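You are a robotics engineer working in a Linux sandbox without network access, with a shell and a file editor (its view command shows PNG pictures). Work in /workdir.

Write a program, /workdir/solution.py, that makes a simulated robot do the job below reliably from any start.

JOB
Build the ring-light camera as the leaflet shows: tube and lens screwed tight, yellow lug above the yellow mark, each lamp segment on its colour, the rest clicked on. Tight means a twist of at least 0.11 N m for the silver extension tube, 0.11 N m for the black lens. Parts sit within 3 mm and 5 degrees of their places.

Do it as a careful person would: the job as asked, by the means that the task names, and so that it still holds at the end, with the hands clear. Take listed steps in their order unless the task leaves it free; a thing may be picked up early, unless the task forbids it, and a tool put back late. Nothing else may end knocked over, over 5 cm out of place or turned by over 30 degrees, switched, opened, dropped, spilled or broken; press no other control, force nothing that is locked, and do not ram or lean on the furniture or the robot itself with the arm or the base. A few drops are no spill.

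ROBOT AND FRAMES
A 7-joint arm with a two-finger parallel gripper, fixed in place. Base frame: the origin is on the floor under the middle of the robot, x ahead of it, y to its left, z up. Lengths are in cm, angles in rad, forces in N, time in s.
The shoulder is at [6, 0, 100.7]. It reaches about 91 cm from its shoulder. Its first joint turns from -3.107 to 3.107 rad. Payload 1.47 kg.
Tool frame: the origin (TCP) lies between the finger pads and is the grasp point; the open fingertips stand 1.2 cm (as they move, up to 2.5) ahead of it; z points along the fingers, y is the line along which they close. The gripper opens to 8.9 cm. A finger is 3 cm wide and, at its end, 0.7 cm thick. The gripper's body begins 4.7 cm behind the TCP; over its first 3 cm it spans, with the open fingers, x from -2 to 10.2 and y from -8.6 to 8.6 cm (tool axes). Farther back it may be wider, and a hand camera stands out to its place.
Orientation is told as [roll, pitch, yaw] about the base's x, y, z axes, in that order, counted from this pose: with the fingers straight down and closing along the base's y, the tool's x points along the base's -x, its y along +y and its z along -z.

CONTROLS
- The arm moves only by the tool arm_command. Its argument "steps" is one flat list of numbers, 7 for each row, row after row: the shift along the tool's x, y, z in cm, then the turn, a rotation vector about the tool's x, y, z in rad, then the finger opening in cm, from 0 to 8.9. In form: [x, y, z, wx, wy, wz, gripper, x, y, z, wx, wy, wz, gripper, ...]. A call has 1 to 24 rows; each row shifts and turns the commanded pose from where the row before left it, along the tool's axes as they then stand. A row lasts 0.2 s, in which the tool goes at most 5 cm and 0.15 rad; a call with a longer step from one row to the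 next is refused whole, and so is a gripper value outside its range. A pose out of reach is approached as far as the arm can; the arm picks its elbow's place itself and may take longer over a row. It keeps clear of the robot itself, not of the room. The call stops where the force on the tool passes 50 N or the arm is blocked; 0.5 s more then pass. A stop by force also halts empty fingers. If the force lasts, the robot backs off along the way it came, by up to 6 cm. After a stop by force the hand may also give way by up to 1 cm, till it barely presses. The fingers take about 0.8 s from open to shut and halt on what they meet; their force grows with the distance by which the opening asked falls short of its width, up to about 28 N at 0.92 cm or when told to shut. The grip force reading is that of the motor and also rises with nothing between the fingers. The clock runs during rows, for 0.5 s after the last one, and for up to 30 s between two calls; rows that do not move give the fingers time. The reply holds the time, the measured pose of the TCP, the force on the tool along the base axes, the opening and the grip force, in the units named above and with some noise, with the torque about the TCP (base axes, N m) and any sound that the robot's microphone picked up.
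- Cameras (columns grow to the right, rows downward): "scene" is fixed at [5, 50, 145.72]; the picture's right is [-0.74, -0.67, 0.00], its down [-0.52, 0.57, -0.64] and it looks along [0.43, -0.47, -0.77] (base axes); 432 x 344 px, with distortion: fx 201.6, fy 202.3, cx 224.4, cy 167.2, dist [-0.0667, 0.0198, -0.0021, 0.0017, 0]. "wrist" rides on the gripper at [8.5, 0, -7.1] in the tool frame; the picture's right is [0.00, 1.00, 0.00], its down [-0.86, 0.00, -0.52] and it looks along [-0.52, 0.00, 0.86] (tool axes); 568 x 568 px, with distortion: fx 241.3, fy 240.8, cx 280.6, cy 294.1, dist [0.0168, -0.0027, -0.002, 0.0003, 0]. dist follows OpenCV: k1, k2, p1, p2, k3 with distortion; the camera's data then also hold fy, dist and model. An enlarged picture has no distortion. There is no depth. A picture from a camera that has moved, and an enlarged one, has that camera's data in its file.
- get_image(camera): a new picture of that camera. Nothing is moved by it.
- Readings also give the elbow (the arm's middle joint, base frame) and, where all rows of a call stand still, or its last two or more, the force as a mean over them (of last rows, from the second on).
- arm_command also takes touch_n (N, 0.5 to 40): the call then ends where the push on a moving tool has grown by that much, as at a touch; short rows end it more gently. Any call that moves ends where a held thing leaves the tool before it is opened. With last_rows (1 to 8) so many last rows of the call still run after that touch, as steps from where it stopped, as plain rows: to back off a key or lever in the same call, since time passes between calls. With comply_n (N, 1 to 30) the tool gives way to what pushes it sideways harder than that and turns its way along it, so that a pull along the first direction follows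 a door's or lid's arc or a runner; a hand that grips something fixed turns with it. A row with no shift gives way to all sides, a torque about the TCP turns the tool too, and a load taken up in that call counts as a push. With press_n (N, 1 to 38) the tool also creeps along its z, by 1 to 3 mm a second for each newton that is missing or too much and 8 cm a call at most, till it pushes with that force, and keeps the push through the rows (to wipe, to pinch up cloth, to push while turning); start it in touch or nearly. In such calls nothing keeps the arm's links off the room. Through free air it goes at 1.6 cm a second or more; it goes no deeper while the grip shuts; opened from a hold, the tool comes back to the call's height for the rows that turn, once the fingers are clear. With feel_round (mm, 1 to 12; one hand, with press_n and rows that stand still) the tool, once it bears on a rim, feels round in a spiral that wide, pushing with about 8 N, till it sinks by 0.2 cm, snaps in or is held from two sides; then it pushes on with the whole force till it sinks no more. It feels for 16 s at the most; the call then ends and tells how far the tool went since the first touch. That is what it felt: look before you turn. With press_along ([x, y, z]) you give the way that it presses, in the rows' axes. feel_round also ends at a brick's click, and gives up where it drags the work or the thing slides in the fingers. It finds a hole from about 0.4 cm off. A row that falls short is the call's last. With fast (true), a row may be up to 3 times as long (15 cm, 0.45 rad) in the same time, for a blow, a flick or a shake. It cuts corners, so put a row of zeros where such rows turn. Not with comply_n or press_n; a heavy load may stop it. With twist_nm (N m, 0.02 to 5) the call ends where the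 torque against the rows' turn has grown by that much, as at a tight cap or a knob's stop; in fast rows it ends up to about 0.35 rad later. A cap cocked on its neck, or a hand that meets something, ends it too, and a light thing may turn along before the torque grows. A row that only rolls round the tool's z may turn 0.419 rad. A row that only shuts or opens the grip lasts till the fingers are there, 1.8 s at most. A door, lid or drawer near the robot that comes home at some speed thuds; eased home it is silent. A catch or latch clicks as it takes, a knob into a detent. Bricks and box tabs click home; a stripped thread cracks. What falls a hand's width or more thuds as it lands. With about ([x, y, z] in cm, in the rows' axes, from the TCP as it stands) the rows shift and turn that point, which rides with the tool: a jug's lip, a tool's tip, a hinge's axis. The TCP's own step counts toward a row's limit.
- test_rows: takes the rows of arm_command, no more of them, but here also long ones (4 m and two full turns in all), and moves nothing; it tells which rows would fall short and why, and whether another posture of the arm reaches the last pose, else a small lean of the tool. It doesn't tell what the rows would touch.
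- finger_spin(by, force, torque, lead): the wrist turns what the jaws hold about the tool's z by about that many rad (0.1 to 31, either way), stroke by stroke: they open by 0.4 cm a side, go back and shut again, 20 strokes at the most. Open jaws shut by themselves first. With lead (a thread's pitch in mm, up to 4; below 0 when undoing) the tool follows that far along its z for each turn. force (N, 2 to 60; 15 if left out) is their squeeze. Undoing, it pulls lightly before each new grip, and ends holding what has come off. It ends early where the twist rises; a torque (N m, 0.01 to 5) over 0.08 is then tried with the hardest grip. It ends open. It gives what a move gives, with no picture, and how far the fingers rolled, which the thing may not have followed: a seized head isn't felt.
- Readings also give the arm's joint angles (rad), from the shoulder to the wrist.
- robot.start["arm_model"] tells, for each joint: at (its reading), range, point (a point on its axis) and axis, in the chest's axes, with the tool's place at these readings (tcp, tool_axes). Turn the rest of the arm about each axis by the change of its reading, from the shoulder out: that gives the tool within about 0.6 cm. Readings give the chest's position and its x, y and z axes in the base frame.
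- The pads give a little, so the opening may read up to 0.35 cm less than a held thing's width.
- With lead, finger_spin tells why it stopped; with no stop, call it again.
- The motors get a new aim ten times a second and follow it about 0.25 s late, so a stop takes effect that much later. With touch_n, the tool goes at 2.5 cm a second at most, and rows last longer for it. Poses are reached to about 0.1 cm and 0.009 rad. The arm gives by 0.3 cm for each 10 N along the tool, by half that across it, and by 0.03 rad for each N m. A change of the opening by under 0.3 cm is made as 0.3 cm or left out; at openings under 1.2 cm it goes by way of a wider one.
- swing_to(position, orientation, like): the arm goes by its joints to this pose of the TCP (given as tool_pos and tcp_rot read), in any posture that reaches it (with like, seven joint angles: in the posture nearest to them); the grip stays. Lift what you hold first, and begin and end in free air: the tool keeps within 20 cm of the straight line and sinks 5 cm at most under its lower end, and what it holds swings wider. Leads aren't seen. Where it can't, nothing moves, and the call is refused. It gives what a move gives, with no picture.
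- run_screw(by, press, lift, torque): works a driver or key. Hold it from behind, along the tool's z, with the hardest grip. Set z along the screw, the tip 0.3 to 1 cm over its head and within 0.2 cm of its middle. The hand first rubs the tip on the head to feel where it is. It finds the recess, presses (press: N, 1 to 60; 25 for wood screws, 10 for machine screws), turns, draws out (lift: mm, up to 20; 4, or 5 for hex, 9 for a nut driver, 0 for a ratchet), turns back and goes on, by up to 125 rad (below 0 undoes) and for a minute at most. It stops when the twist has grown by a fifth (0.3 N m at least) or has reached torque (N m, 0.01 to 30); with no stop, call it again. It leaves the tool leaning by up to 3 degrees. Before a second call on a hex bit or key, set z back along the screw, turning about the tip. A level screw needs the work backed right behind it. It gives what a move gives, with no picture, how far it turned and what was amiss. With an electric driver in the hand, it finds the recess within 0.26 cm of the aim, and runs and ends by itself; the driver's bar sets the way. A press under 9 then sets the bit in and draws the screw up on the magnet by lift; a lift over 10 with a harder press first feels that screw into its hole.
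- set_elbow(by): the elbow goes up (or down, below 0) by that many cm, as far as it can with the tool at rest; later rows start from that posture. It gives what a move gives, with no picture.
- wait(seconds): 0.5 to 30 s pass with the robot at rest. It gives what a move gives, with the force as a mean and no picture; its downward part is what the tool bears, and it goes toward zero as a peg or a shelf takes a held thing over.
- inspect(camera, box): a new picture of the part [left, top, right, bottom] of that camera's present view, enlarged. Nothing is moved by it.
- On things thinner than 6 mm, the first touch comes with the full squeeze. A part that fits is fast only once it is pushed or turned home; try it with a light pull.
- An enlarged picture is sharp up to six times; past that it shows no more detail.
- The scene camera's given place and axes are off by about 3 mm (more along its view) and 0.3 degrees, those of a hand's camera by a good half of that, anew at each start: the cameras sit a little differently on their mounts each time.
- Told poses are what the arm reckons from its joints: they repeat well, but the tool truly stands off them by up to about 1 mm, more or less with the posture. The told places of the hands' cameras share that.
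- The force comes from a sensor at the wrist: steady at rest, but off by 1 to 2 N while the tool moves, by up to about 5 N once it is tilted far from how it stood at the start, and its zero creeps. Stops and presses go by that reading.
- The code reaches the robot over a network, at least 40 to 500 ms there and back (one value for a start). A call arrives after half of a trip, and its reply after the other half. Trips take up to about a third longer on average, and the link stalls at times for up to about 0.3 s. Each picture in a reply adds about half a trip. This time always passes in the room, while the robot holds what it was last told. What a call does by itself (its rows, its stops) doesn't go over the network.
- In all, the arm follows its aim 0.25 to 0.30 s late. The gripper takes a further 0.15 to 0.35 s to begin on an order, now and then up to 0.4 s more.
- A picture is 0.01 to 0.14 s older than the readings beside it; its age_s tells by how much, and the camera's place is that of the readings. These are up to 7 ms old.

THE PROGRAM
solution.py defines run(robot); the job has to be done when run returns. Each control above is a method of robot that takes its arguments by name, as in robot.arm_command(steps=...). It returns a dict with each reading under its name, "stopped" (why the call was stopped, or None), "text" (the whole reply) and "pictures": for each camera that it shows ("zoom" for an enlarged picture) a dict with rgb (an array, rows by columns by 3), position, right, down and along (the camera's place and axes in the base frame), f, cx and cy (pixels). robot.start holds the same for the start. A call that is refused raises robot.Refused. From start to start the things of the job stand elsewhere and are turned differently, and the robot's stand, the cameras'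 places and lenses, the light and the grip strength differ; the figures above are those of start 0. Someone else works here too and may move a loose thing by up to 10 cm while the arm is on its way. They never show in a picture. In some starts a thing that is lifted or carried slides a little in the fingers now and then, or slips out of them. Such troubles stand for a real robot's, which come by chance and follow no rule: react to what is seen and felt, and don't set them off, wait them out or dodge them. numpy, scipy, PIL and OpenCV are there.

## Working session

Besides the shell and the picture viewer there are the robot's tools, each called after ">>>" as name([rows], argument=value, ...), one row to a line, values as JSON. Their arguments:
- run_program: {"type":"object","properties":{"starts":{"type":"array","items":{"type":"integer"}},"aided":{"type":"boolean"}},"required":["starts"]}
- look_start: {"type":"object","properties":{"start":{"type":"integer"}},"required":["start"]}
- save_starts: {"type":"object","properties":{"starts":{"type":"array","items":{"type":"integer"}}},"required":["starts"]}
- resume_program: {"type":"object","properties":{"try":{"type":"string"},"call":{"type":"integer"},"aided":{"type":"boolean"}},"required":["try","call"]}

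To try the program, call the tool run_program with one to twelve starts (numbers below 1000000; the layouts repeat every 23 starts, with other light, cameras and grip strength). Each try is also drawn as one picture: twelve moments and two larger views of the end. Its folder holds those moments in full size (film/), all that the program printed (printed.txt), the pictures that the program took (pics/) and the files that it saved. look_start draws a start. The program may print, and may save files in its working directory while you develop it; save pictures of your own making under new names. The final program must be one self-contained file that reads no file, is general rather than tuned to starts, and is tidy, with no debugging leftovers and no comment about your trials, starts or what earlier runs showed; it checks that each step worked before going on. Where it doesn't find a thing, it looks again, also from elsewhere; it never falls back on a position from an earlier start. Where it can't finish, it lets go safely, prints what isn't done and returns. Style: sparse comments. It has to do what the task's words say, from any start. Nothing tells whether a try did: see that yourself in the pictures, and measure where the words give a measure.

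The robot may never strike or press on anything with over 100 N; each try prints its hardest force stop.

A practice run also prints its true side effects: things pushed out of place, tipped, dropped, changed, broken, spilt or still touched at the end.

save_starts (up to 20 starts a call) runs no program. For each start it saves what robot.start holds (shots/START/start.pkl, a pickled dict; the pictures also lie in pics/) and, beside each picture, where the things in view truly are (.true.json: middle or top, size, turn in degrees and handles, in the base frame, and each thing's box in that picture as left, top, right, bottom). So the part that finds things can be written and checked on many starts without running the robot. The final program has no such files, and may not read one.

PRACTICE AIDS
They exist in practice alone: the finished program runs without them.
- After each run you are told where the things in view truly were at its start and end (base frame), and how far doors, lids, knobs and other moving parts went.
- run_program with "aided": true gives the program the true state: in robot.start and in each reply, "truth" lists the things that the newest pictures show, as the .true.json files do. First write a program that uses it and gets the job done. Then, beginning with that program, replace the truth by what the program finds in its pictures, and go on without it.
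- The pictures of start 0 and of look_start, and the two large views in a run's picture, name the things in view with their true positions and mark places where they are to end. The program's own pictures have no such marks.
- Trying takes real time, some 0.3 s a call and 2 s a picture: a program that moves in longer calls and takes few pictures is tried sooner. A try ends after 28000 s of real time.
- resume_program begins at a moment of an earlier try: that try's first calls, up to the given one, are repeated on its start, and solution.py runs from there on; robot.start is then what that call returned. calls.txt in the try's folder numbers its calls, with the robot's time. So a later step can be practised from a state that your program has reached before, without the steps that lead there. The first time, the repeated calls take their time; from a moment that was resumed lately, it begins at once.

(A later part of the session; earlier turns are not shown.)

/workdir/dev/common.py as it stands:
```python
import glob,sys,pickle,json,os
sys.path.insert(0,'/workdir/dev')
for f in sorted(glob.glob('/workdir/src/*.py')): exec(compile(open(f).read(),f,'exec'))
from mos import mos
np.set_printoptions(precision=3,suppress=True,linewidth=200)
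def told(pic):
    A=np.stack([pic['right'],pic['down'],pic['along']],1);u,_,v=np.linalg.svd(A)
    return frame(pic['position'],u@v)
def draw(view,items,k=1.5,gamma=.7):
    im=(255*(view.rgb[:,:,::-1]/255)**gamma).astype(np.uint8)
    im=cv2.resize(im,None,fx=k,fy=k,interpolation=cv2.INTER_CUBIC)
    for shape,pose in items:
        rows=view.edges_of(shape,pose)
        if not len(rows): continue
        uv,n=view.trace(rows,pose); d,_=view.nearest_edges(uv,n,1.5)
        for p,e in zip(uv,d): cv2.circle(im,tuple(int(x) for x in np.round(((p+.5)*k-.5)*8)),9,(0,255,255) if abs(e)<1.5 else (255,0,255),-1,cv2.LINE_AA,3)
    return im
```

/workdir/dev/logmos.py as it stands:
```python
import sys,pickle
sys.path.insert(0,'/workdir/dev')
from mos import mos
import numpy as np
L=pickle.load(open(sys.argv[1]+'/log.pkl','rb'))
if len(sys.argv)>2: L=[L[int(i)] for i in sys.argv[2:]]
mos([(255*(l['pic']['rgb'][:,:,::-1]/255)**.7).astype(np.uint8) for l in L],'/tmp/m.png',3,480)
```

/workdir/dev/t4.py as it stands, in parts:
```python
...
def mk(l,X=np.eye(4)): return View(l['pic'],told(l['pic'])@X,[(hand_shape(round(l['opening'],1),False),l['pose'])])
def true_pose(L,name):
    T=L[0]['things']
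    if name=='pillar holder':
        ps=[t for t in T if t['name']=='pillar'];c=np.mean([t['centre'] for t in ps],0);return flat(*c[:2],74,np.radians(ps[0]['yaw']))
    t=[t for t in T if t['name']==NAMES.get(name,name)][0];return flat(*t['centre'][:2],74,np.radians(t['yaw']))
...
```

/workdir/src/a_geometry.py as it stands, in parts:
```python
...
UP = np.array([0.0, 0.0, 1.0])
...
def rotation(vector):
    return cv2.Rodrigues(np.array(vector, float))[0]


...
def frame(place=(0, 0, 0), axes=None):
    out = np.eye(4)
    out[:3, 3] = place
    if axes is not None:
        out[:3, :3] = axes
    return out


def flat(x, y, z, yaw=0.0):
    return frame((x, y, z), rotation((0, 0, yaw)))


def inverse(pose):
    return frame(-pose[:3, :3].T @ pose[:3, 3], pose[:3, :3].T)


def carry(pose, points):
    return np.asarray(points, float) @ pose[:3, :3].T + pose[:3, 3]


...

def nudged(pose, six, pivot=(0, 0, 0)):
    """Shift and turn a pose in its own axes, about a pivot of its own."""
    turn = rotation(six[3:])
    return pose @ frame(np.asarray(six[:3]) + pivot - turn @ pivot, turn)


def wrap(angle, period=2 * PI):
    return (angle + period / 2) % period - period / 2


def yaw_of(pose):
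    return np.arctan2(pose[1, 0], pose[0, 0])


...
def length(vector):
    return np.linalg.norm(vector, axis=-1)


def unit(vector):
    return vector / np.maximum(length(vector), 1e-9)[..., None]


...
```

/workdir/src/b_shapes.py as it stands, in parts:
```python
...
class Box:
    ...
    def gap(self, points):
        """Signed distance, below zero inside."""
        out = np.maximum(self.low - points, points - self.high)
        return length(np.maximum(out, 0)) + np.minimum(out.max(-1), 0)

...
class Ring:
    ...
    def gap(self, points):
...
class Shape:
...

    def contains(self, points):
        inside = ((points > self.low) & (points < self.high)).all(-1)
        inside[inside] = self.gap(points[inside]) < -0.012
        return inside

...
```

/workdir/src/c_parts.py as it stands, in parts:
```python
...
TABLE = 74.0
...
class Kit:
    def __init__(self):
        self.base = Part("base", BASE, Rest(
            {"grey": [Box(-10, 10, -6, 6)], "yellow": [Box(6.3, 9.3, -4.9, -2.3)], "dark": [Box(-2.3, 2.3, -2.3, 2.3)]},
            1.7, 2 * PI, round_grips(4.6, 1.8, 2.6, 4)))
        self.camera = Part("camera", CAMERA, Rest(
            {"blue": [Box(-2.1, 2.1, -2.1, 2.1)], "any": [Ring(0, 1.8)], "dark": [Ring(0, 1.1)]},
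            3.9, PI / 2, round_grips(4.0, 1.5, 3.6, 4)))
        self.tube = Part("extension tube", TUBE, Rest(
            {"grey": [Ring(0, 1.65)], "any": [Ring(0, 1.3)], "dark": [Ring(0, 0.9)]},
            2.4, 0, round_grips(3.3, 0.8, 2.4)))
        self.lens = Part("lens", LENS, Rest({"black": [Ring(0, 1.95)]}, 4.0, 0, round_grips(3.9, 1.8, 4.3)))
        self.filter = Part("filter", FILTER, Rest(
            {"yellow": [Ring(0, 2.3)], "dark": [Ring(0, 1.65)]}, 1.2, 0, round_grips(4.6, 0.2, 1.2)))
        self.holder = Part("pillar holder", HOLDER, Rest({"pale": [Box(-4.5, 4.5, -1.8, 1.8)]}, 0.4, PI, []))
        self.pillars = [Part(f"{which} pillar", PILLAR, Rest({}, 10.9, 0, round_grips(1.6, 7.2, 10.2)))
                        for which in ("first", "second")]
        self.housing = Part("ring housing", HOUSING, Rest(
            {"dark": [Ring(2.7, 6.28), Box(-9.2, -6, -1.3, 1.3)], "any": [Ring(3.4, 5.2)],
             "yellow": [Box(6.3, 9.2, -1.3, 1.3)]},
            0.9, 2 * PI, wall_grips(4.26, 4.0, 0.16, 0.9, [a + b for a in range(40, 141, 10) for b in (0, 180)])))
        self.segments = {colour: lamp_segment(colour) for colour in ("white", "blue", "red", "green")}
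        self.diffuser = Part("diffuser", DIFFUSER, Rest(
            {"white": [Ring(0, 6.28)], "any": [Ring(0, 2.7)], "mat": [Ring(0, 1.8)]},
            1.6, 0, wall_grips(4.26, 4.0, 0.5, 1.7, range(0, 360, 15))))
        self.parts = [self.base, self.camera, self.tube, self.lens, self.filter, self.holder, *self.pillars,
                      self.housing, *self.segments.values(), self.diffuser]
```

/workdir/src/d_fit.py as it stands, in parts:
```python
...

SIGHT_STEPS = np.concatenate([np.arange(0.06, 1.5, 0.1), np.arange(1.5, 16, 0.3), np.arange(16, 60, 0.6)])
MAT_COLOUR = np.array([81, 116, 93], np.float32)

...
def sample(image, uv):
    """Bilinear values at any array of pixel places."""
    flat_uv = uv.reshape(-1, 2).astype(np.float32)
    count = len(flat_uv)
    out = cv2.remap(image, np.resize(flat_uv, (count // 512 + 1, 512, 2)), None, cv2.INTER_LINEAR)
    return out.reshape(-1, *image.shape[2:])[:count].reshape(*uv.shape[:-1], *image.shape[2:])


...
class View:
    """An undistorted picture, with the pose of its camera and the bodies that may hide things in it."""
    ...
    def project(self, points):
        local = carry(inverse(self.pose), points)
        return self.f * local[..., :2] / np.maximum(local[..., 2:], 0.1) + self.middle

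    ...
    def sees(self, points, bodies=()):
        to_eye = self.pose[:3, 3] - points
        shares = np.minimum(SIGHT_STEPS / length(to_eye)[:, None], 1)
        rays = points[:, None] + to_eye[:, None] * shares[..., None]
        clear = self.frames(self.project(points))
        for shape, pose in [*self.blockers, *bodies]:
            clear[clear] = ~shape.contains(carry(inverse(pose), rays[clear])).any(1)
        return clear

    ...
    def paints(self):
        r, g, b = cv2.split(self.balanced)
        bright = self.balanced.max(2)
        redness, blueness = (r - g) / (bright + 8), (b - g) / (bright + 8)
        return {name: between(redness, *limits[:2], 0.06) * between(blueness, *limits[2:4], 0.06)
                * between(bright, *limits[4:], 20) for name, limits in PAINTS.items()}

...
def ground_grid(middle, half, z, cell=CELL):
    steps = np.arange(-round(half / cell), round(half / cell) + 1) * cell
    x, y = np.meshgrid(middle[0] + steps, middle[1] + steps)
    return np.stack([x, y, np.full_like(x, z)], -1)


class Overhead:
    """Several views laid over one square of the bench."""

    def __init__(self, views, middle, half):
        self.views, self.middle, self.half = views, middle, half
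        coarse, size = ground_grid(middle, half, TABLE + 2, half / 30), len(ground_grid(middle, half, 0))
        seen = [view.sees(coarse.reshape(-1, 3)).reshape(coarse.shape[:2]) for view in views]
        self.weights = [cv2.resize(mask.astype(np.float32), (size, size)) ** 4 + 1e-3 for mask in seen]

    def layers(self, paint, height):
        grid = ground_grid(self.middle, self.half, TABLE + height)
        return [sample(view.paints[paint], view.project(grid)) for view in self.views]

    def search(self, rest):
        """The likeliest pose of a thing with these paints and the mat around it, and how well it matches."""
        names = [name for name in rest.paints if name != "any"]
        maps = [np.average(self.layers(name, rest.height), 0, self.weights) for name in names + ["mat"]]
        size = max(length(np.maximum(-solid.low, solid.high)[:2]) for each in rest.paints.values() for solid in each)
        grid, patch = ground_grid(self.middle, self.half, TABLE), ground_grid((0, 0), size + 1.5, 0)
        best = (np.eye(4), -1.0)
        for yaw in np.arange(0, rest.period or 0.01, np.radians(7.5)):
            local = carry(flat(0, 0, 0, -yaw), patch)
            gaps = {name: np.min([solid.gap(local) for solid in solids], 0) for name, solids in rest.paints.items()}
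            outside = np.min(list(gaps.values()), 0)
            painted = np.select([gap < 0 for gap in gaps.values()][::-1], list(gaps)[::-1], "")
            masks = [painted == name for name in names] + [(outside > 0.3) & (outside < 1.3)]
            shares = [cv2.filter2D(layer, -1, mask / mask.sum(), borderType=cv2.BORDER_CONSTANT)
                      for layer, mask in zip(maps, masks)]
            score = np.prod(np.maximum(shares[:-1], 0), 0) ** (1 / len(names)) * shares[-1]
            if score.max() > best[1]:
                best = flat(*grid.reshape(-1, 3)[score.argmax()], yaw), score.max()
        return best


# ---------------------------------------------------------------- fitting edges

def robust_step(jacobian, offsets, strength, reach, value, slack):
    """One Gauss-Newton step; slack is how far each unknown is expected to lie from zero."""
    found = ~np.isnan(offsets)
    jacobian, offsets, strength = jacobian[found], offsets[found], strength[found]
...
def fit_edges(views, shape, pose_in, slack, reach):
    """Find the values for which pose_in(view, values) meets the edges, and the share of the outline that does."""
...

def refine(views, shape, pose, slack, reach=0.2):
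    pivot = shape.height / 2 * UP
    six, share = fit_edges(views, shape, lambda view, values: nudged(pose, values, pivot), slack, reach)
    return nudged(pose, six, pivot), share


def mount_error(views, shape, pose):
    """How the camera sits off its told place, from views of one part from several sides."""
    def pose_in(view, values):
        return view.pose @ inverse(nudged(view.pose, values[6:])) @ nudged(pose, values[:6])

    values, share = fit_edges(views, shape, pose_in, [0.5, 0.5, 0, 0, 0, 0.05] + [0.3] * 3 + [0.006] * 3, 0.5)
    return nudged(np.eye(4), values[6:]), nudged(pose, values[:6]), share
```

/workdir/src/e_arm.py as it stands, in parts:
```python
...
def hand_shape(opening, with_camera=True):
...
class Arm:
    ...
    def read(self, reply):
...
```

View /workdir/start0/pics/000_scene.png

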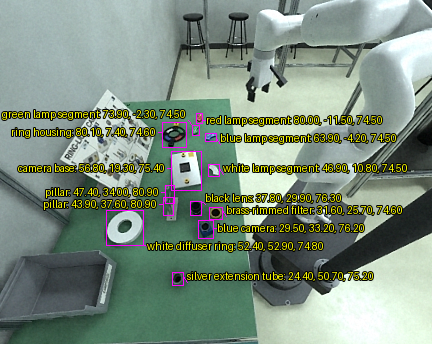

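```bash
cd /workdir && cat dev/layouts.py dev/mos.py; ls shots | head -40; python dev/logmos.py runs/023_start29 0 1 2 3 4 5 6 7 8; python - <<'E'
import pickle
s=pickle.load(open('/workdir/shots/0/start.pkl','rb'))
print(s.keys()); print(s['arm_model'])
L=pickle.load(open('/workdir/runs/023_start29/log.pkl','rb'))
for t in L[0]['things']: print(t)
E
```

```text
import json,pickle,numpy as np,cv2
ims=[];wi=[]
for s in range(23):
    d=pickle.load(open(f'shots/{s}/start.pkl','rb'))
    th={}
    for c in('scene','wrist'):
        for t in json.load(open(f'shots/{s}/pics/000_{c}.true.json'))['things']:
            th[(t['name'],tuple(t['centre']))]=t
    sc=d['pictures']['scene']
    print(s,d['tool_pos'],d['tcp_rot'],d['chest position'],'scene',sc['position'],sc['f'],sc['rgb'].shape,'wr',d['pictures']['wrist']['f'],d['pictures']['wrist']['rgb'].shape)
    print('   ','; '.join(f"{t['name'].replace(' lamp segment','S')} {t['centre'][0]},{t['centre'][1]},{t['centre'][2]} y{t['yaw']:.0f}{' t%d'%t['tilt'] if t['tilt'] else ''}" for t in th.values()))
    a=sc['rgb'][:,:,::-1].copy(); cv2.putText(a,str(s),(5,20),0,.7,(0,0,255),2); ims.append(cv2.resize(a,(432,344)))
ims.append(ims[0]*0)
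cv2.imwrite('dev/a.png',np.vstack([np.hstack(ims[i:i+4]) for i in range(0,12,4)]))
cv2.imwrite('dev/b.png',np.vstack([np.hstack(ims[i:i+4]) for i in range(12,24,4)]))
import sys,cv2,numpy as np,os
def mos(files,out,cols=3,size=568,flip=False,label=True):
    ims=[]
    for f in files:
        a=cv2.imread(f) if isinstance(f,str) else f
        if flip: a=a[::-1,::-1]
        k=size/max(a.shape[:2]); a=cv2.resize(a,None,fx=k,fy=k,interpolation=cv2.INTER_AREA if k<1 else cv2.INTER_CUBIC)
        b=np.zeros((size,size,3),np.uint8); b[:a.shape[0],:a.shape[1]]=a[:size,:size]
        if isinstance(f,str) and label: cv2.putText(b,os.path.basename(f)[:-4],(4,16),0,.5,(0,255,255),1)
        ims.append(b)
    while len(ims)%cols: ims.append(ims[0]*0)
    cv2.imwrite(out,np.vstack([np.hstack(ims[i:i+cols]) for i in range(0,len(ims),cols)]))
if __name__=='__main__':
    mos(sys.argv[5:],sys.argv[1],int(sys.argv[2]),int(sys.argv[3]),sys.argv[4]=='1')
0
1
10
11
12
13
14
15
16
17
18
19
2
20
21
22
3
4
5
6
7
8
9
dict_keys(['stopped', 'text', 't', 'tool_pos', 'tcp_rot', 'force', 'wrist_torque', 'opening', 'gripper_force', 'joint angles', 'elbow', 'chest position', 'chest axes', 'pictures', 'arm_model'])
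{'at': [-0.83252, -0.19268, 0.42377, 2.08445, 0.0836, 1.23412, 2.69863], 'range': [[-3.05433, 3.05433], [-2.02458, 2.05949], [-3.05433, 3.05433], [-0.05236, 3.15905], [-3.05433, 3.05433], [-1.65806, 3.10669], [-3.05433, 3.05433]], 'point': [[6.0, 0.0, 0.0], [6.0, 0.0, 0.0], [2.22, 4.15, 28.76], [6.98, 2.13, 29.67], [38.77, -12.25, 25.66], [38.77, -12.25, 25.66], [45.63, -15.51, 15.96]], 'axis': [[0.0, 0.0, 1.0], [0.7396, 0.673, 0.0], [-0.1289, 0.1417, 0.9815], [0.4026, 0.912, -0.0788], [0.8527, -0.4049, -0.3301], [0.429, 0.9033, 0.0], [0.0001, -0.0001, -1.0]], 'slides': [False, False, False, False, False, False, False], 'tcp': [45.63, -15.51, 0.98], 'tool_axes': [[-1.0, 0.0004, -0.0001], [0.0004, 1.0, -0.0001], [0.0001, -0.0001, -1.0]]}
{'name': 'camera base', 'centre': [59.6, 27.7, 75.4], 'size': [20.0, 12.0, 2.8], 'yaw': -97.0, 'tilt': 0, 'foot_top_z': [74.0, 76.8]}
{'name': 'ring housing', 'centre': [88.3, 14.5, 74.6], 'size': [18.4, 12.6, 1.2], 'yaw': -158.0, 'tilt': 0, 'foot_top_z': [74.0, 75.2]}
{'name': 'white lamp segment', 'centre': [65.6, -3.8, 74.5], 'size': [3.2, 7.3, 1.0], 'yaw': -53.0, 'tilt': 0, 'foot_top_z': [74.0, 75.0]}
{'name': 'blue lamp segment', 'centre': [48.6, 14.3, 74.5], 'size': [3.2, 7.3, 1.0], 'yaw': -20.0, 'tilt': 0, 'foot_top_z': [74.0, 75.0]}
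{'name': 'red lamp segment', 'centre': [82.5, -6.2, 74.5], 'size': [3.2, 7.3, 1.0], 'yaw': -93.0, 'tilt': 0, 'foot_top_z': [74.0, 75.0]}
{'name': 'green lamp segment', 'centre': [66.4, 10.1, 74.5], 'size': [3.2, 7.3, 1.0], 'yaw': -123.0, 'tilt': 0, 'foot_top_z': [74.0, 75.0]}
{'name': 'blue camera', 'centre': [33.2, 44.6, 76.2], 'size': [4.0, 4.0, 4.4], 'yaw': 122.0, 'tilt': 0, 'foot_top_z': [74.0, 78.4]}
{'name': 'silver extension tube', 'centre': [33.7, 71.4, 75.2], 'size': [3.3, 3.3, 2.4], 'yaw': 5.0, 'tilt': 0, 'foot_top_z': [74.0, 76.4]}
{'name': 'black lens', 'centre': [30.1, 30.2, 76.3], 'size': [3.9, 3.9, 4.6], 'yaw': -70.0, 'tilt': 0, 'foot_top_z': [74.0, 78.6]}
{'name': 'brass-rimmed filter', 'centre': [24.2, 53.2, 74.6], 'size': [4.6, 4.6, 1.2], 'yaw': -141.0, 'tilt': 0, 'foot_top_z': [74.0, 75.2]}
{'name': 'pillar', 'centre': [43.9, 44.6, 80.9], 'size': [1.6, 1.6, 12.4], 'yaw': -45.0, 'tilt': 0, 'foot_top_z': [74.7, 87.1]}
{'name': 'pillar', 'centre': [47.4, 41.1, 80.9], 'size': [1.6, 1.6, 12.4], 'yaw': -45.0, 'tilt': 0, 'foot_top_z': [74.7, 87.1]}
{'name': 'white diffuser ring', 'centre': [36.9, 57.3, 74.8], 'size': [12.6, 12.6, 1.7], 'yaw': 134.0, 'tilt': 0, 'foot_top_z': [74.0, 75.7]}
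{'name': 'leaflet', 'centre': [74.5, 48.2, 87.3], 'size': [42.0, 19.3, 26.5], 'yaw': -44.0, 'tilt': 0, 'foot_top_z': [74.0, 100.5]}
```

View /tmp/m.png

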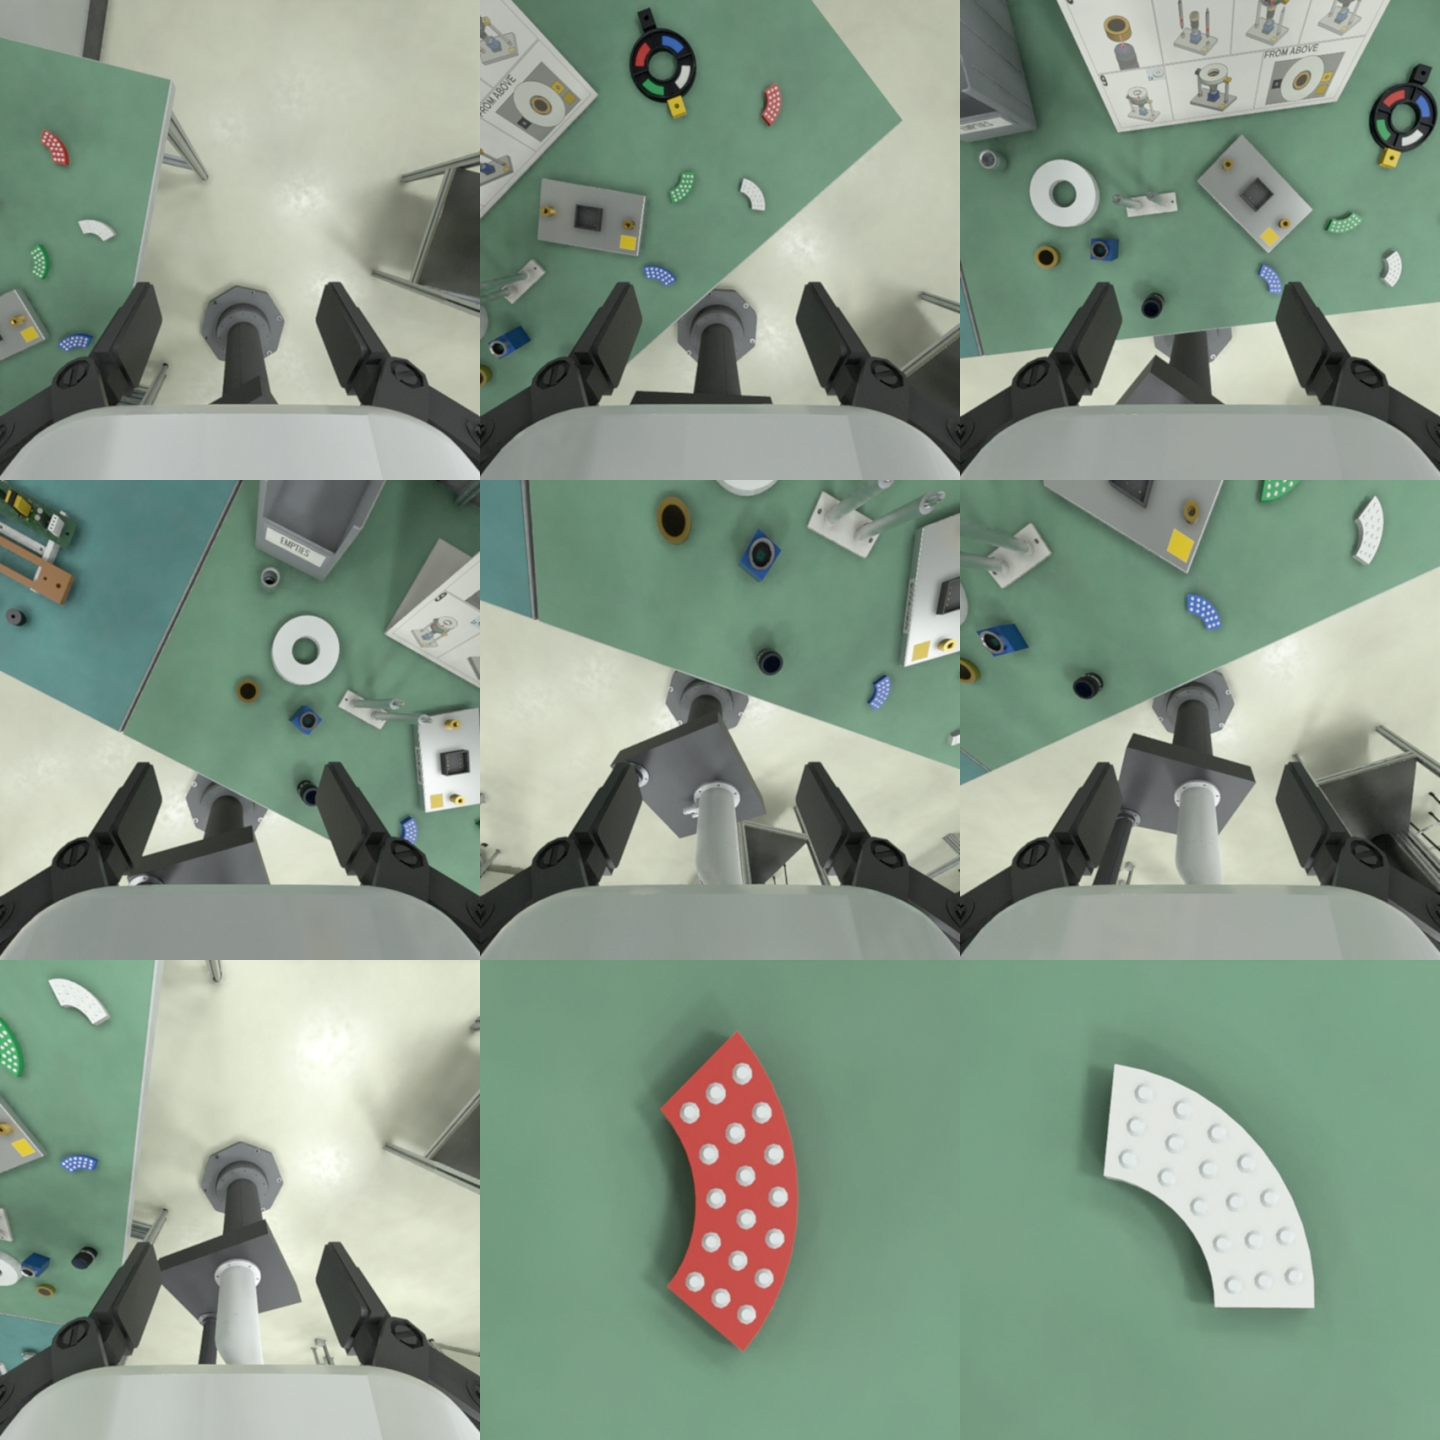

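```bash
cd /workdir && cat > dev/t5.py <<'E'
from t4 import *
f=sys.argv[1];L=pickle.load(open(glob.glob(f'runs/02[23]_start{f}/log.pkl')[0],'rb'))
n=int(sys.argv[2])
V=[mk(l) for l in L[:n]]
o=Overhead(V,(45,10),75)
for p in Kit().parts:
    if not p.rest.paints or not any(k in p.name for k in sys.argv[3:]):continue
    pose,s=o.search(p.rest);T=true_pose(L,p.name)
    p2,s2=Overhead(V,T[:2,3],8).search(p.rest)
    print(f,p.name,pose[:2,3],round(s,2),'true',T[:2,3],p2[:2,3],round(s2,2),[round(float(Overhead([v],T[:2,3],8).search(p.rest)[1]),2) for v in V])
E
export PYTHONPATH=dev OMP_NUM_THREADS=1; (python dev/t5.py 29 4 lens; python dev/t5.py 36 4 lens;python dev/t5.py 43 4 lens green; python dev/t5.py 45 4 holder) & (python dev/t5.py 24 4 white; python dev/t5.py 26 4 white; python dev/t5.py 23 4 camera;python dev/t5.py 25 4 green); wait
```

```text
Traceback (most recent call last):
Traceback (most recent call last):
  File "/workdir/dev/t5.py", line 1, in <module>
    from t4 import *
  File "/workdir/dev/t4.py", line 1, in <module>
    from common import *
  File "/workdir/dev/common.py", line 3, in <module>
    for f in sorted(glob.glob('/workdir/src/*.py')): exec(compile(open(f).read(),f,'exec'))
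                                                     ~~~~^^^^^^^^^^^^^^^^^^^^^^^^^^^^^^^^^^
  File "/workdir/src/a_geometry.py", line 5, in <module>
    import cv2
ModuleNotFoundError: No module named 'cv2'
  File "/workdir/dev/t5.py", line 1, in <module>
    from t4 import *
  File "/workdir/dev/t4.py", line 1, in <module>
    from common import *
  File "/workdir/dev/common.py", line 3, in <module>
    for f in sorted(glob.glob('/workdir/src/*.py')): exec(compile(open(f).read(),f,'exec'))
                                                     ~~~~^^^^^^^^^^^^^^^^^^^^^^^^^^^^^^^^^^
  File "/workdir/src/a_geometry.py", line 5, in <module>
    import cv2
ModuleNotFoundError: No module named 'cv2'
Traceback (most recent call last):
  File "/workdir/dev/t5.py", line 1, in <module>
    from t4 import *
  File "/workdir/dev/t4.py", line 1, in <module>
    from common import *
  File "/workdir/dev/common.py", line 3, in <module>
    for f in sorted(glob.glob('/workdir/src/*.py')): exec(compile(open(f).read(),f,'exec'))
                                                     ~~~~^^^^^^^^^^^^^^^^^^^^^^^^^^^^^^^^^^
  File "/workdir/src/a_geometry.py", line 5, in <module>
    import cv2
ModuleNotFoundError: No module named 'cv2'
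Traceback (most recent call last):
  File "/workdir/dev/t5.py", line 1, in <module>
    from t4 import *
  File "/workdir/dev/t4.py", line 1, in <module>
    from common import *
  File "/workdir/dev/common.py", line 3, in <module>
    for f in sorted(glob.glob('/workdir/src/*.py')): exec(compile(open(f).read(),f,'exec'))
                                                     ~~~~^^^^^^^^^^^^^^^^^^^^^^^^^^^^^^^^^^
  File "/workdir/src/a_geometry.py", line 5, in <module>
    import cv2
ModuleNotFoundError: No module named 'cv2'
Traceback (most recent call last):
  File "/workdir/dev/t5.py", line 1, in <module>
    from t4 import *
  File "/workdir/dev/t4.py", line 1, in <module>
    from common import *
  File "/workdir/dev/common.py", line 3, in <module>
    for f in sorted(glob.glob('/workdir/src/*.py')): exec(compile(open(f).read(),f,'exec'))
                                                     ~~~~^^^^^^^^^^^^^^^^^^^^^^^^^^^^^^^^^^
  File "/workdir/src/a_geometry.py", line 5, in <module>
    import cv2
ModuleNotFoundError: No module named 'cv2'
Traceback (most recent call last):
  File "/workdir/dev/t5.py", line 1, in <module>
    from t4 import *
  File "/workdir/dev/t4.py", line 1, in <module>
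    from common import *
  File "/workdir/dev/common.py", line 3, in <module>
    for f in sorted(glob.glob('/workdir/src/*.py')): exec(compile(open(f).read(),f,'exec'))
                                                     ~~~~^^^^^^^^^^^^^^^^^^^^^^^^^^^^^^^^^^
  File "/workdir/src/a_geometry.py", line 5, in <module>
    import cv2
ModuleNotFoundError: No module named 'cv2'
Traceback (most recent call last):
  File "/workdir/dev/t5.py", line 1, in <module>
    from t4 import *
  File "/workdir/dev/t4.py", line 1, in <module>
    from common import *
  File "/workdir/dev/common.py", line 3, in <module>
    for f in sorted(glob.glob('/workdir/src/*.py')): exec(compile(open(f).read(),f,'exec'))
                                                     ~~~~^^^^^^^^^^^^^^^^^^^^^^^^^^^^^^^^^^
  File "/workdir/src/a_geometry.py", line 5, in <module>
    import cv2
ModuleNotFoundError: No module named 'cv2'
Traceback (most recent call last):
  File "/workdir/dev/t5.py", line 1, in <module>
    from t4 import *
  File "/workdir/dev/t4.py", line 1, in <module>
    from common import *
  File "/workdir/dev/common.py", line 3, in <module>
    for f in sorted(glob.glob('/workdir/src/*.py')): exec(compile(open(f).read(),f,'exec'))
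                                                     ~~~~^^^^^^^^^^^^^^^^^^^^^^^^^^^^^^^^^^
  File "/workdir/src/a_geometry.py", line 5, in <module>
    import cv2
ModuleNotFoundError: No module named 'cv2'
```

```bash
cd /workdir && export OMP_NUM_THREADS=1; (python dev/t5.py 29 4 lens; python dev/t5.py 36 4 lens;python dev/t5.py 43 4 lens green; python dev/t5.py 45 4 holder) 2>&1 | tail -20 & (python dev/t5.py 24 4 white; python dev/t5.py 26 4 white; python dev/t5.py 23 4 camera;python dev/t5.py 25 4 green) 2>&1 | tail; wait
```

```text
29 lens [91.5 18.1] 0.31 true [30.1 30.2] [30.7 30.2] 0.28 [0.0, 0.29, 0.84, 0.56]
36 lens [78.3 20.8] 0.4 true [33.1 33.2] [33.1 33.2] 0.28 [0.0, 0.39, 0.89, 0.53]
43 lens [93.6  4.9] 0.37 true [31.6 29.8] [31.9 30.1] 0.27 [0.0, 0.31, 0.87, 0.47]
43 green lamp segment [22.2 32.5] 0.57 true [ 71.4 -10.6] [ 71.7 -10.3] 0.51 [0.53, 0.56, 0.34, 0.0]
45 pillar holder [72.  39.1] 0.48 true [45.65 49.95] [45.95 49.65] 0.43 [0.0, 0.45, 0.41, 0.45]
24 white lamp segment [36.6 60.7] 0.51 true [52.9 -5.4] [53.2 -4.8] 0.35 [0.54, 0.74, 0.6, 0.0]
26 white lamp segment [64.5 47.8] 0.51 true [ 43.9 -28.2] [ 44.2 -27.9] 0.45 [0.87, 0.79, 0.0, 0.0]
23 camera [80.4 12.1] 0.26 true [29.5 33.2] [29.5 33.2] 0.23 [0.0, 0.21, 0.69, 0.45]
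25 green lamp segment [60.9 51.4] 0.5 true [69.3  3. ] [69.6  3. ] 0.48 [0.45, 0.42, 0.57, 0.01]
```

```bash
cd /workdir && for f in 5 6 7 8 9 10 11; do echo "## e$f"; cat dev/e$f.py; done | cut -c1-260; cat runs/019_start21/calls.txt | tail -12 | cut -c1-200
```

```text
## e5
B=flat(52.55,.68,74,np.radians(-89.4));S_H=B@flat(0,0,12.6)
def run(robot):
    a=Arm(robot);a.rise(3)
    top(a,carry(B,[0,0,13.05]),3.3,D(-90),(10,16,22,28,33))
    check(a,FILTER,B@flat(0,0,11.8))
    H=flat(54.86,-27.137,74,D(-83.9))
    hold=pick(a,HOUSING,H,(0,-4.26),D(-83.9),4.03,.12)
    over(a,hold,S_H,2.0);zoom(a,S_H[:3,3],9);press(a,hold,S_H,(3,0))
    a.fingers(5.2);a.rise(4);check(a,HOUSING,S_H)
    top(a,carry(S_H,[0,0,.4]),7.0,D(0),(8,14,20,26,32))
    check(a,HOUSING,S_H)
    print(a.sounds)
## e6
B=flat(52.55,.68,74,np.radians(-89.4));S_H=B@flat(0,0,12.6)
def pull(a,P,w,heading,depth,forces=(-2,-4)):
    T=at(np.array(P)+(fingertip(w)-depth)*UP,heading);a.grip=w+1.2
    a.glide(shifted(T,2.5*UP));a.glide(T,pace=.5);a.trim(T,within=.03,tries=8);a.tare();a.fingers(w+.1);a.fingers(w-.4);s2(a,'grip',T[:3,3])
    for f in forces:
        a.bear(f,np.array(P));s2(a,f'pull{f}',T[:3,3])
    a.fingers(w+1.2);a.rise(3)
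def run(robot):
    a=Arm(robot)
    pull(a,carry(S_H,[7.8,0,1.2]),2.6,D(-89.4),.9,(-2,-4,-4,-4))
    top(a,carry(S_H,[7.8,0,1.2]),1.3,D(-89.4),(10,18,24,30,36))
    top(a,carry(S_H,[-7.8,0,1.2]),1.3,D(-89.4),(10,18,24,30,36))
    pull(a,carry(S_H,[-7.8,0,1.2]),2.6,D(-89.4),.9,(-2,-4,-4,-4))
    print(a.sounds)
## e7
B=flat(52.55,.68,74,np.radians(-89.4));S_H=B@flat(0,0,12.6)
def locate(a,shape,seat):
    a.tare();v=zoom(a,carry(seat,[0,0,shape.height*.6]),max(shape.radius,shape.height*.45)+1.5,'loc')
    p,q=refine([v],shape,seat,np.array([.2,.2,.01,.002,.002,.03]),.2);print(' loc',p[:3,3],np.degrees(yaw_of(p)),q);return p
def run(robot):
    a=Arm(robot);a.grip=8.9
    a.glide(at([52.5,17,100],D(-90)));a.swing(at([52.5,17,100],D(90)));a.glide(at([52.5,17,95],D(90),D(-40)));a.glide(at([52.5,13.5,86.5],D(90),D(-40)),touch_n=6);a.tare()
    zoom(a,carry(S_H,[-7.8,0,0]),2);a.glide(at([52.5,17,95],D(90),D(-40)));a.glide(at([52.5,17,100],D(90)))
    a.glide(at([50.5,.7,96],D(0)));H=locate(a,HOUSING,S_H)
    for S,ang in((flat(37.53,-16.30,74,D(53.3)),225),(flat(30.9,-1.8,74,D(97)),45)):
        seat=H@flat(0,0,.4,D(ang))@flat(-ARC_X,0,0)
        hold=pick(a,SEGMENT,S,(.18,0),yaw_of(S)-PI/2,2.86,.35)
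        over(a,hold,seat,1.3);zoom(a,seat[:3,3],5);press(a,hold,seat,(0,))
        a.fingers(3.7);a.rise(3);check(a,SEGMENT,seat,[(HOUSING,H)])
        top(a,carry(seat,[.3,0,1]),0,yaw_of(a.pose),(3,5,7))
        check(a,SEGMENT,seat,[(HOUSING,H)])
    print(a.sounds)
## e8
B=flat(52.55,.68,74,np.radians(-89.4));H=flat(52.62,.70,86.6,np.radians(-89.35))
def run(robot):
    a=Arm(robot)
    for S,ang in((flat(49.4,-43.3,74,D(-5)),135),(flat(41.4,-34.2,74,D(-145)),315)):
        seat=H@flat(0,0,.4,D(ang))@flat(-ARC_X,0,0)
        hold=pick(a,SEGMENT,S,(.18,0),yaw_of(S)+(-1 if ang==135 else 1)*PI/2,2.86,.42)
        over(a,hold,seat,1.3)
        a.fingers(3.7);a.rise(3)
    top(a,carry(seat,[.3,0,1]),0,yaw_of(a.pose),(6,12,18,22,26,30))
    hold=pick(a,DIFFUSER,flat(56.74,35.08,74,0),(-4.26,0),D(90),4.03,.6)
    seat=H@flat(0,0,.4)
    over(a,hold,seat,1.6,D(90));zoom(a,seat[:3,3],9)
    a.fingers(5.2);a.rise(4);check(a,DIFFUSER,seat)
    top(a,carry(seat,[0,0,1.7]),7.0,D(0),(8,14,20,26,32))
    check(a,DIFFUSER,seat)
    print(a.sounds)
## e9
B=flat(52.55,.68,74,np.radians(-89.4));H=flat(52.62,.70,86.6,np.radians(-89.35))
def pull(a,P,w,heading,depth,forces=(-2,-4)):
    T=at(np.array(P)+(fingertip(w)-depth)*UP,heading);a.grip=w+1.2
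    a.glide(shifted(T,2.5*UP));a.glide(T,pace=.5);a.trim(T,within=.03,tries=8);a.tare();a.fingers(w+.1);a.fingers(w-.4);s2(a,'grip',T[:3,3])
    for f in forces:
        a.bear(f,np.array(P));s2(a,f'pull{f}',T[:3,3])
    a.fingers(w+1.2);a.rise(3)
def run(robot):
    a=Arm(robot)
    seat=H@flat(0,0,.4)
    top(a,carry(seat,[0,0,1.7]),7.0,D(0),(8,14,20,24,28,32,36,40))
    check(a,DIFFUSER,seat)
    pull(a,carry(seat,[0,-4.26,1.7]),4.0,D(90),.9,(-2,-3,-3))
    print(a.sounds)
## e10
def run(robot):
    a=Arm(robot)
    T=at([70.5,33.4,74+1.75+2.3+.3],D(44),D(15))
    T=at(np.array([70.5,33.4,74+2.15])-2.2*T[:3,2],D(44),D(15))
    a.swing(shifted(T,(-6,-3,14)));a.grip=6.2;a.glide(shifted(T,3*UP));a.glide(T,pace=.6,touch_n=5);a.tare();a.fingers(0);s2(a,'grip',T[:3,3])
    d=-np.array([np.cos(D(44)),np.sin(D(44)),0,0,0,0])
    for i in range(7):
        a.step(d*1.0,pace=.3,rest=2);s2(a,'drag',T[:3,3])
    a.bear(0,a.pose[:3,3]);s2(a,'relax',T[:3,3]);a.fingers(6.2);a.rise(4)
    a.glide(at([66,16,90],D(10),D(30)))
    H=flat(85.5,14.9,74,D(-47));h=D(10)
    tip=np.array([85.5,14.9,74.15+1.5*np.sin(D(32))])+4.26*np.array([-np.sin(h),np.cos(h),0])+1.0*np.array([np.cos(h),np.sin(h),0])
    T=at(tip-fingertip(3.6)*tool_axes(h,D(32))[:,2],h,D(32));print(posture(T))
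    a.grip=5.0;a.glide(shifted(T,3*UP));a.tare();zoom(a,H[:3,3],9);a.glide(T,pace=.4,touch_n=4);s2(a,'down',T[:3,3]);a.fingers(0);say(a,'shut')
    hold=inverse(a.pose)@H;a.rise(4);a.glide(shifted(T,(-12,-2,7)));a.tare();print(a.rest_load)
    v=zoom(a,(a.pose@hold)[:3,3],10);p,q=refine([v],HOUSING,a.pose@hold,np.array([.3,.3,.3,.1,.1,.1]),.4);print(p[:3,3]-(a.pose@hold)[:3,3],p[:3,2],q)
    a.glide(shifted(T,3*UP));a.glide(T,pace=.4,touch_n=4);a.fingers(5);a.rise(3);a.glide(at([66,16,90],D(10),D(30)))
## e11
import pickle,time
MOUNT=frame((8.5,0,-7.07),np.array([[0,1,0],[-0.856,0,-0.517],[-0.517,0,0.856]]).T)
LOG=[];D=np.radians
def at(p,h,lean=0): return frame(p,tool_axes(h,lean))
def shot(s,tag,P=None,size=0):
    s.tare();box=[0,0,568,568]
    if P is not None:
        l=carry(inverse(s.pose@MOUNT),P);u,v=241*l[:2]/l[2]+[280.6,294.1];h=int(np.clip(size*241/l[2],47,283));u=int(np.clip(u,h,568-h));v=int(np.clip(v,h,568-h));box=[u-h,v-h,u+h,v+h]
    r=s.robot.inspect(camera='wrist',box=box)
    LOG.append(dict(tag=tag,pic=r['pictures']['zoom'],pose=s.pose,opening=s.opening,truth=r.get('truth')))
    return r.get('truth') or []
def run(robot):
    t0=time.time()
    a=Arm(robot);a.rise(107-a.pose[2,3]);things={}
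    views=[(az,49,25) for az in(-32,3,38,73)]+[(az,38,0) for az in(65,20,-25)]
    for az,r,lean in views:
        a.swing(at([6+r*np.cos(D(az)),r*np.sin(D(az)),106.5],D(az),D(lean)))
        if a.reply['stopped']:print(a.reply['stopped'])
        tr=shot(a,'survey')
        for t in tr:
            p=np.array(t['centre']);things[t['name'],tuple(p.round())]=t
    LOG[0]['things']=list(things.values())
    order=sorted(things.values(),key=lambda t:np.arctan2(t['centre'][1],t['centre'][0]-6))
    for t in order:
        if t['name']=='leaflet' or 'bin' in t['name']:continue
        p=np.array(t['centre'],float);az=np.arctan2(p[1],p[0]-6)
        if t['name']=='pillar':p[2]=83
        for lean in(15,25,35,45):
            T=at((0,0,0),az,D(lean));ray=T[:3,:3]@[-np.sin(D(12)),0,np.cos(D(12))]
            T[:3,3]=p+ray/ray[2]*(102-p[2])-(T@MOUNT)[:3,3]
            if posture(T)[1]>5:break
        a.swing(T)
        if a.reply['stopped']:print(a.reply['stopped'])
        shot(a,t['name'],p,{'camera base':13,'ring housing':11,'white diffuser ring':8.5}.get(t['name'],6))
    p=np.array([t for t in order if t['name']=='camera base'][0]['centre']);az=np.arctan2(p[1],p[0]-6);r=min(np.hypot(p[0]-6,p[1]),65)
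    P=np.array([6+r*np.cos(az),r*np.sin(az),88.]);a.swing(at(P+6*UP,az+2.3));a.rise(-6)
    for k in range(4):
        a.glide(at(P,az+2.3-k*4.6/3));shot(a,'calib',p,12.5)
    pickle.dump(LOG,open('log.pkl','wb'));print(len(things),round(time.time()-t0))
559 864.7 s arm_command
560 865.5 s arm_command
561 866.3 s arm_command
562 867.1 s arm_command
563 868.3 s arm_command
564 869.7 s arm_command
565 871.2 s arm_command
566 872.6 s arm_command
567 874.0 s arm_command
568 875.4 s arm_command
569 876.8 s arm_command
570 877.8 s arm_command
```

```bash
cd /workdir && python - <<'E'
import json,numpy as np
for s in range(23):
    th={}
    for c in('scene','wrist'):
        for t in json.load(open(f'shots/{s}/pics/000_{c}.true.json'))['things']:
            th[(t['name'],tuple(t['centre']))]=t
    o=[]
    for t in th.values():
        x,y=t['centre'][0]-6,t['centre'][1];r=np.hypot(x,y);n=t['name'].replace(' lamp segment','S').split()[-1]
        if n=='base':o.insert(0,f"base {r:.0f}/{(t['yaw']-np.degrees(np.arctan2(y,x))+90)%180-90:.0f}")
        elif r>69 and n!='leaflet' or r<32:o.append(f'{n} {r:.0f}')
    print(s,*o,sep='; ')
E
grep -h -i "heard\|stopped" runs/01[4-9]*/printed.txt | head -8 | cut -c1-250; grep -rhoi "heard[^}]\{0,80\}" runs/*/printed.txt | sort | uniq -c | sort -rn | head
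```

```text
0; base 54/-56; housing 74; redS 75; ring 70
1; base 38/-26; housing 78
2; base 62/3; housing 76; redS 71; lens 77; filter 72
3; base 46/-88; ring 70
4; base 59/-83; housing 75
5; base 54/-75; housing 73
6; base 60/56; housing 84; redS 77; tube 77
7; base 73/-73; housing 81; redS 71
8; base 57/-64; housing 82; whiteS 80
9; base 54/-62; housing 73; ring 81
10; base 58/-65; housing 76; redS 79
11; base 70/50; housing 84; redS 80; greenS 70; camera 72
12; base 68/-75; housing 76; redS 71
13; base 67/11; housing 81; redS 71
14; base 55/-81
15; base 41/6
16; base 54/-45; housing 77; blueS 71; redS 77
17; base 68/-76; housing 81; whiteS 79
18; base 68/-50; housing 82; redS 75; camera 69; tube 75
19; base 66/-86; housing 77; greenS 69; lens 69; ring 83
20; base 57/18; housing 85; blueS 71
21; base 47/-90; whiteS 25
22; base 70/-80; housing 85; redS 69; camera 73
top [0.01, -0.03, 0.25] [0, 0, 1, -5, 3, 1]  stopped in row 6:
touch [0.01, 0.02, 0.32] [0, 0, 1, -2, -2, -1]  stopped in row 6:
turn [-0.04, 0.0, -0.26] [0, 0, 0, 3, 5, -6]  stopped in row 9:
touch [0.02, -0.01, 0.38] [-1, 0, 1, 4, -2, 0]  stopped in row 9:
touch [0.0, 0.03, 0.91] [0, 0, 0, 5, 0, 0]  stopped in row 7:
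touch [0.02, 0.01, -0.05] [0, 0, 1, -5, 7, -1]  stopped in row 14
top [0.1, 0.01, 0.08] [0, 0, 1, 2, 6, -1]  stopped in row 8:
touch [0.05, -0.01, 0.27] [0, 0, 2, 4, -10, -1]  stopped in row 17
      2 heard: snap
      1 heard: snap']
      1 heard: snap fingers rolled: 6.283 strokes: 4
      1 heard: pop']
      1 heard: pop stopped in row 6: the 
      1 heard: pop fingers rolled: 2.653 strokes: 3 stopped: it has come off its thread and i
      1 heard: pop
      1 heard', 'pictures', 'arm_model'])
```

```bash
cd /workdir && python - <<'E'
import re
p='src/d_fit.py';s=open(p).read()
s=s.replace('''SIGHT_STEPS = np.concatenate([np.arange(0.06, 1.5, 0.1), np.arange(1.5, 16, 0.3), np.arange(16, 60, 0.6)])
''','''SIGHT_STEPS = np.concatenate([np.arange(0.06, 1.5, 0.1), np.arange(1.5, 16, 0.3), -np.arange(3, 15, 0.4)])
''')
s=s.replace('''        shares = np.minimum(SIGHT_STEPS / length(to_eye)[:, None], 1)
''','''        shares = SIGHT_STEPS / length(to_eye)[:, None] % 1
''')
a=s.index('class Overhead');b=s.index('# ---------------------------------------------------------------- fitting edges')
s=s[:a]+'''class Overhead:
    """Several views laid over one square of the bench; the steepest view of a place counts most."""

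    def __init__(self, views, middle, half):
        self.views, self.grid = views, ground_grid(middle, half, TABLE)
        self.taken = np.zeros(self.grid.shape[:2], bool)
        coarse = ground_grid(middle, half, TABLE + 2, half / 30).reshape(-1, 3)
        merits = [view.sees(coarse) * unit(view.pose[:3, 3] - coarse)[:, 2] ** 3 for view in views]
        self.weights = [cv2.resize(merit.reshape(61, 61), self.taken.shape) ** 4 + 1e-9 for merit in merits]

    def rule_out(self, shape, pose):
        self.taken |= shape.plan_gap(carry(inverse(pose), self.grid)) < 0.4

    def layers(self, paint, height):
        return [sample(view.paints[paint], view.project(self.grid + height * UP)) for view in self.views]

    def search(self, rest):
        """The likeliest pose of a thing with these paints and the mat around it, and how well it matches."""
        names = [name for name in rest.paints if name != "any"]
        maps = [np.where(self.taken, 0.8 * (name == "mat"), np.average(self.layers(name, rest.height), 0, self.weights))
                for name in names + ["mat"]]
        size = max(length(np.maximum(-solid.low, solid.high)[:2]) for each in rest.paints.values() for solid in each)
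        patch = ground_grid((0, 0), size + 1.5, 0)
        best = (np.eye(4), -1.0)
        for yaw in np.arange(0, rest.period or 0.01, np.radians(7.5)):
            local = carry(flat(0, 0, 0, -yaw), patch)
            gaps = {name: np.min([solid.gap(local) for solid in solids], 0) for name, solids in rest.paints.items()}
            outside = np.min(list(gaps.values()), 0)
            painted = np.select([gap < 0 for gap in gaps.values()][::-1], list(gaps)[::-1], "")
            masks = [painted == name for name in names] + [(outside > 0.3) & (outside < 1.3)]
            shares = [cv2.filter2D(layer.astype(np.float32), -1, mask / mask.sum(), borderType=cv2.BORDER_CONSTANT)
                      for layer, mask in zip(maps, masks)]
            score = np.prod(np.maximum(shares[:-1], 0), 0) ** (1 / len(names)) * shares[-1]
            if score.max() > best[1]:
                best = flat(*self.grid.reshape(-1, 3)[score.argmax()], yaw), score.max()
        return best


'''+s[b:]
a=s.index('def refine');b=s.index('def mount_error')
s=s[:a]+'''def refine(views, shape, pose, slack, reach=0.2, pivot=None):
    """Fit a pose; the slack is given in the pivot's frame, which is the part's own unless told."""
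    pivot = pose if pivot is None else pivot
    offset = inverse(pivot) @ pose
    six, share = fit_edges(views, shape, lambda view, values: nudged(pivot, values) @ offset, slack, reach)
    return nudged(pivot, six) @ offset, share


'''+s[b:]
open(p,'w').write(s)

p='src/a_geometry.py';s=open(p).read()
a=s.index('def nudged');b=s.index('def wrap')
s=s[:a]+'''def nudged(pose, six):
    """Shift and turn a pose in its own axes."""
    return pose @ frame(six[:3], rotation(six[3:]))


'''+s[b:]
open(p,'w').write(s)

p='src/b_shapes.py';s=open(p).read()
s=s.replace('''    def contains(self, points):''','''    def plan_gap(self, points):
        """The distance as seen from above."""
        return np.min([solid.gap(points * (1 - UP) + (solid.low + solid.high) * UP / 2) for solid in self.solids], 0)

    def contains(self, points):''')
open(p,'w').write(s)

p='src/c_parts.py';s=open(p).read()
s=s.replace('''        self.parts = [self.base, self.camera, self.tube, self.lens, self.filter, self.holder, *self.pillars,
                      self.housing, *self.segments.values(), self.diffuser]''','''        self.parts = [self.base, self.housing, self.diffuser, self.filter, self.camera, *self.segments.values(),
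                      self.lens, self.holder, self.tube, *self.pillars]''').replace('{"pale": [Box(-4.5','{"grey": [Box(-4.5')
open(p,'w').write(s)
E
sed -i '/"pale"/d' src/d_fit.py
cat > dev/t4.py <<'E'
from common import *
import time
NAMES={'base':'camera base','camera':'blue camera','extension tube':'silver extension tube','lens':'black lens','filter':'brass-rimmed filter','diffuser':'white diffuser ring'}
def mk(l,X=np.eye(4)): return View(l['pic'],told(l['pic'])@X,[(hand_shape(round(l['opening'],1),False),l['pose'])])
def true_pose(L,name):
    T=L[0]['things']
    if name=='pillar holder':
        ps=[t for t in T if t['name']=='pillar'];c=np.mean([t['centre'] for t in ps],0);return flat(*c[:2],74,np.radians(ps[0]['yaw']))
    t=[t for t in T if t['name']==NAMES.get(name,name)][0];return flat(*t['centre'][:2],74,np.radians(t['yaw']))
def err(p,pose,T): return length(pose[:2,3]-T[:2,3]),np.degrees(wrap(yaw_of(pose)-yaw_of(T),p.rest.period)) if p.rest.period else 0
if __name__=='__main__':
  if sys.argv[1]=='0':print([p.name for p in Kit().parts if p.rest.paints])
  for f in sorted(glob.glob('runs/02[23]_*/log.pkl'))[int(sys.argv[1])::int(sys.argv[2])]:
    L=pickle.load(open(f,'rb'));t=time.time()
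    o=Overhead([mk(l) for l in L[:4]],(45,10),75);out=[];fal=[]
    P=[p for p in Kit().parts if p.rest.paints]
    for p in P:
        pose,s=o.search(p.rest);e,a=err(p,pose,true_pose(L,p.name));o.rule_out(p.shape,pose)
        out.append(f'{s:.2f}'[1:]+(f'!{e:.1f}/{a:.0f}' if e>.7 or abs(a)>9 else ''))
    t=time.time()-t
    print(f[9:16],*out,round(t),'| false',*[f'{o.search(p.rest)[1]:.2f}'[1:] for p in P],flush=True)
E
export OMP_NUM_THREADS=1; python dev/t4.py 0 2 2>&1 | tail -8 & python dev/t4.py 1 2 2>&1 | tail -8; wait
```

```text
start24 .57 .91 .91 .82 .76 .75 .84 .83 .55 .92 .84 .95 15 | false .13 .08 .35 .04 .22 .47 .09 .05 .55 .32 .49 .24
start26 .88 .91 .89 .90 .84 .90 .89 .86 .73 .94 .76 .94 16 | false .11 .09 .36 .04 .09 .47 .06 .04 .65 .35 .51 .29
start30 .88 .90 .88 .89 .70 .91 .84 .83 .68 .86 .69 .96 16 | false .11 .05 .37 .01 .16 .49 .09 .01 .45 .39 .52 .18
start36 .85 .88 .93 .92 .75 .88 .89 .88 .77 .78 .76 .97 14 | false .11 .08 .37 .01 .15 .49 .08 .00 .47 .40 .51 .23
start42 .87 .88 .71 .85 .72 .87 .81 .80 .67 .70 .67 .93 15 | false .10 .07 .34 .05 .12 .50 .14 .01 .47 .24 .51 .22
start45 .90 .90 .85 .87 .54!0.5/-21 .89 .87 .85 .64 .84 .73 .97 14 | false .10 .07 .36 .04 .31 .48 .07 .00 .45 .42 .50 .23
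['base', 'ring housing', 'diffuser', 'filter', 'camera', 'white lamp segment', 'blue lamp segment', 'red lamp segment', 'green lamp segment', 'lens', 'pillar holder', 'extension tube']
start23 .85 .88 .84 .83 .53!0.1/21 .87 .88 .81 .63 .92 .84 .94 16 | false .11 .08 .35 .01 .24 .49 .06 .03 .51 .34 .52 .25
start25 .92 .87 .92 .86 .87!0.1/12 .92 .88 .81 .53!49.1/-123 .69 .77 .95 17 | false .12 .08 .37 .02 .16 .50 .04 .00 .46 .38 .51 .24
start29 .91 .92 .85 .95 .70 .89 .81 .82 .61 .71 .78!0.7/0 .89 14 | false .11 .09 .36 .06 .25 .48 .07 .02 .51 .42 .50 .26
start34 .82 .92 .90 .91 .61 .90 .88 .82 .62 .77 .74 .97 14 | false .07 .04 .35 .01 .19 .49 .11 .00 .46 .41 .52 .24
start38 .81 .89 .96 .93 .59!0.3/20 .91 .83 .89 .53 .77!0.7/0 .79 .91 14 | false .12 .10 .35 .05 .20 .48 .07 .01 .53 .44 .50 .26
start43 .79 .87 .87 .89 .83!0.4/13 .88 .83 .86 .64!65.2/132 .70 .85 .95 15 | false .10 .06 .35 .04 .32 .49 .05 .03 .53 .34 .51 .25
```

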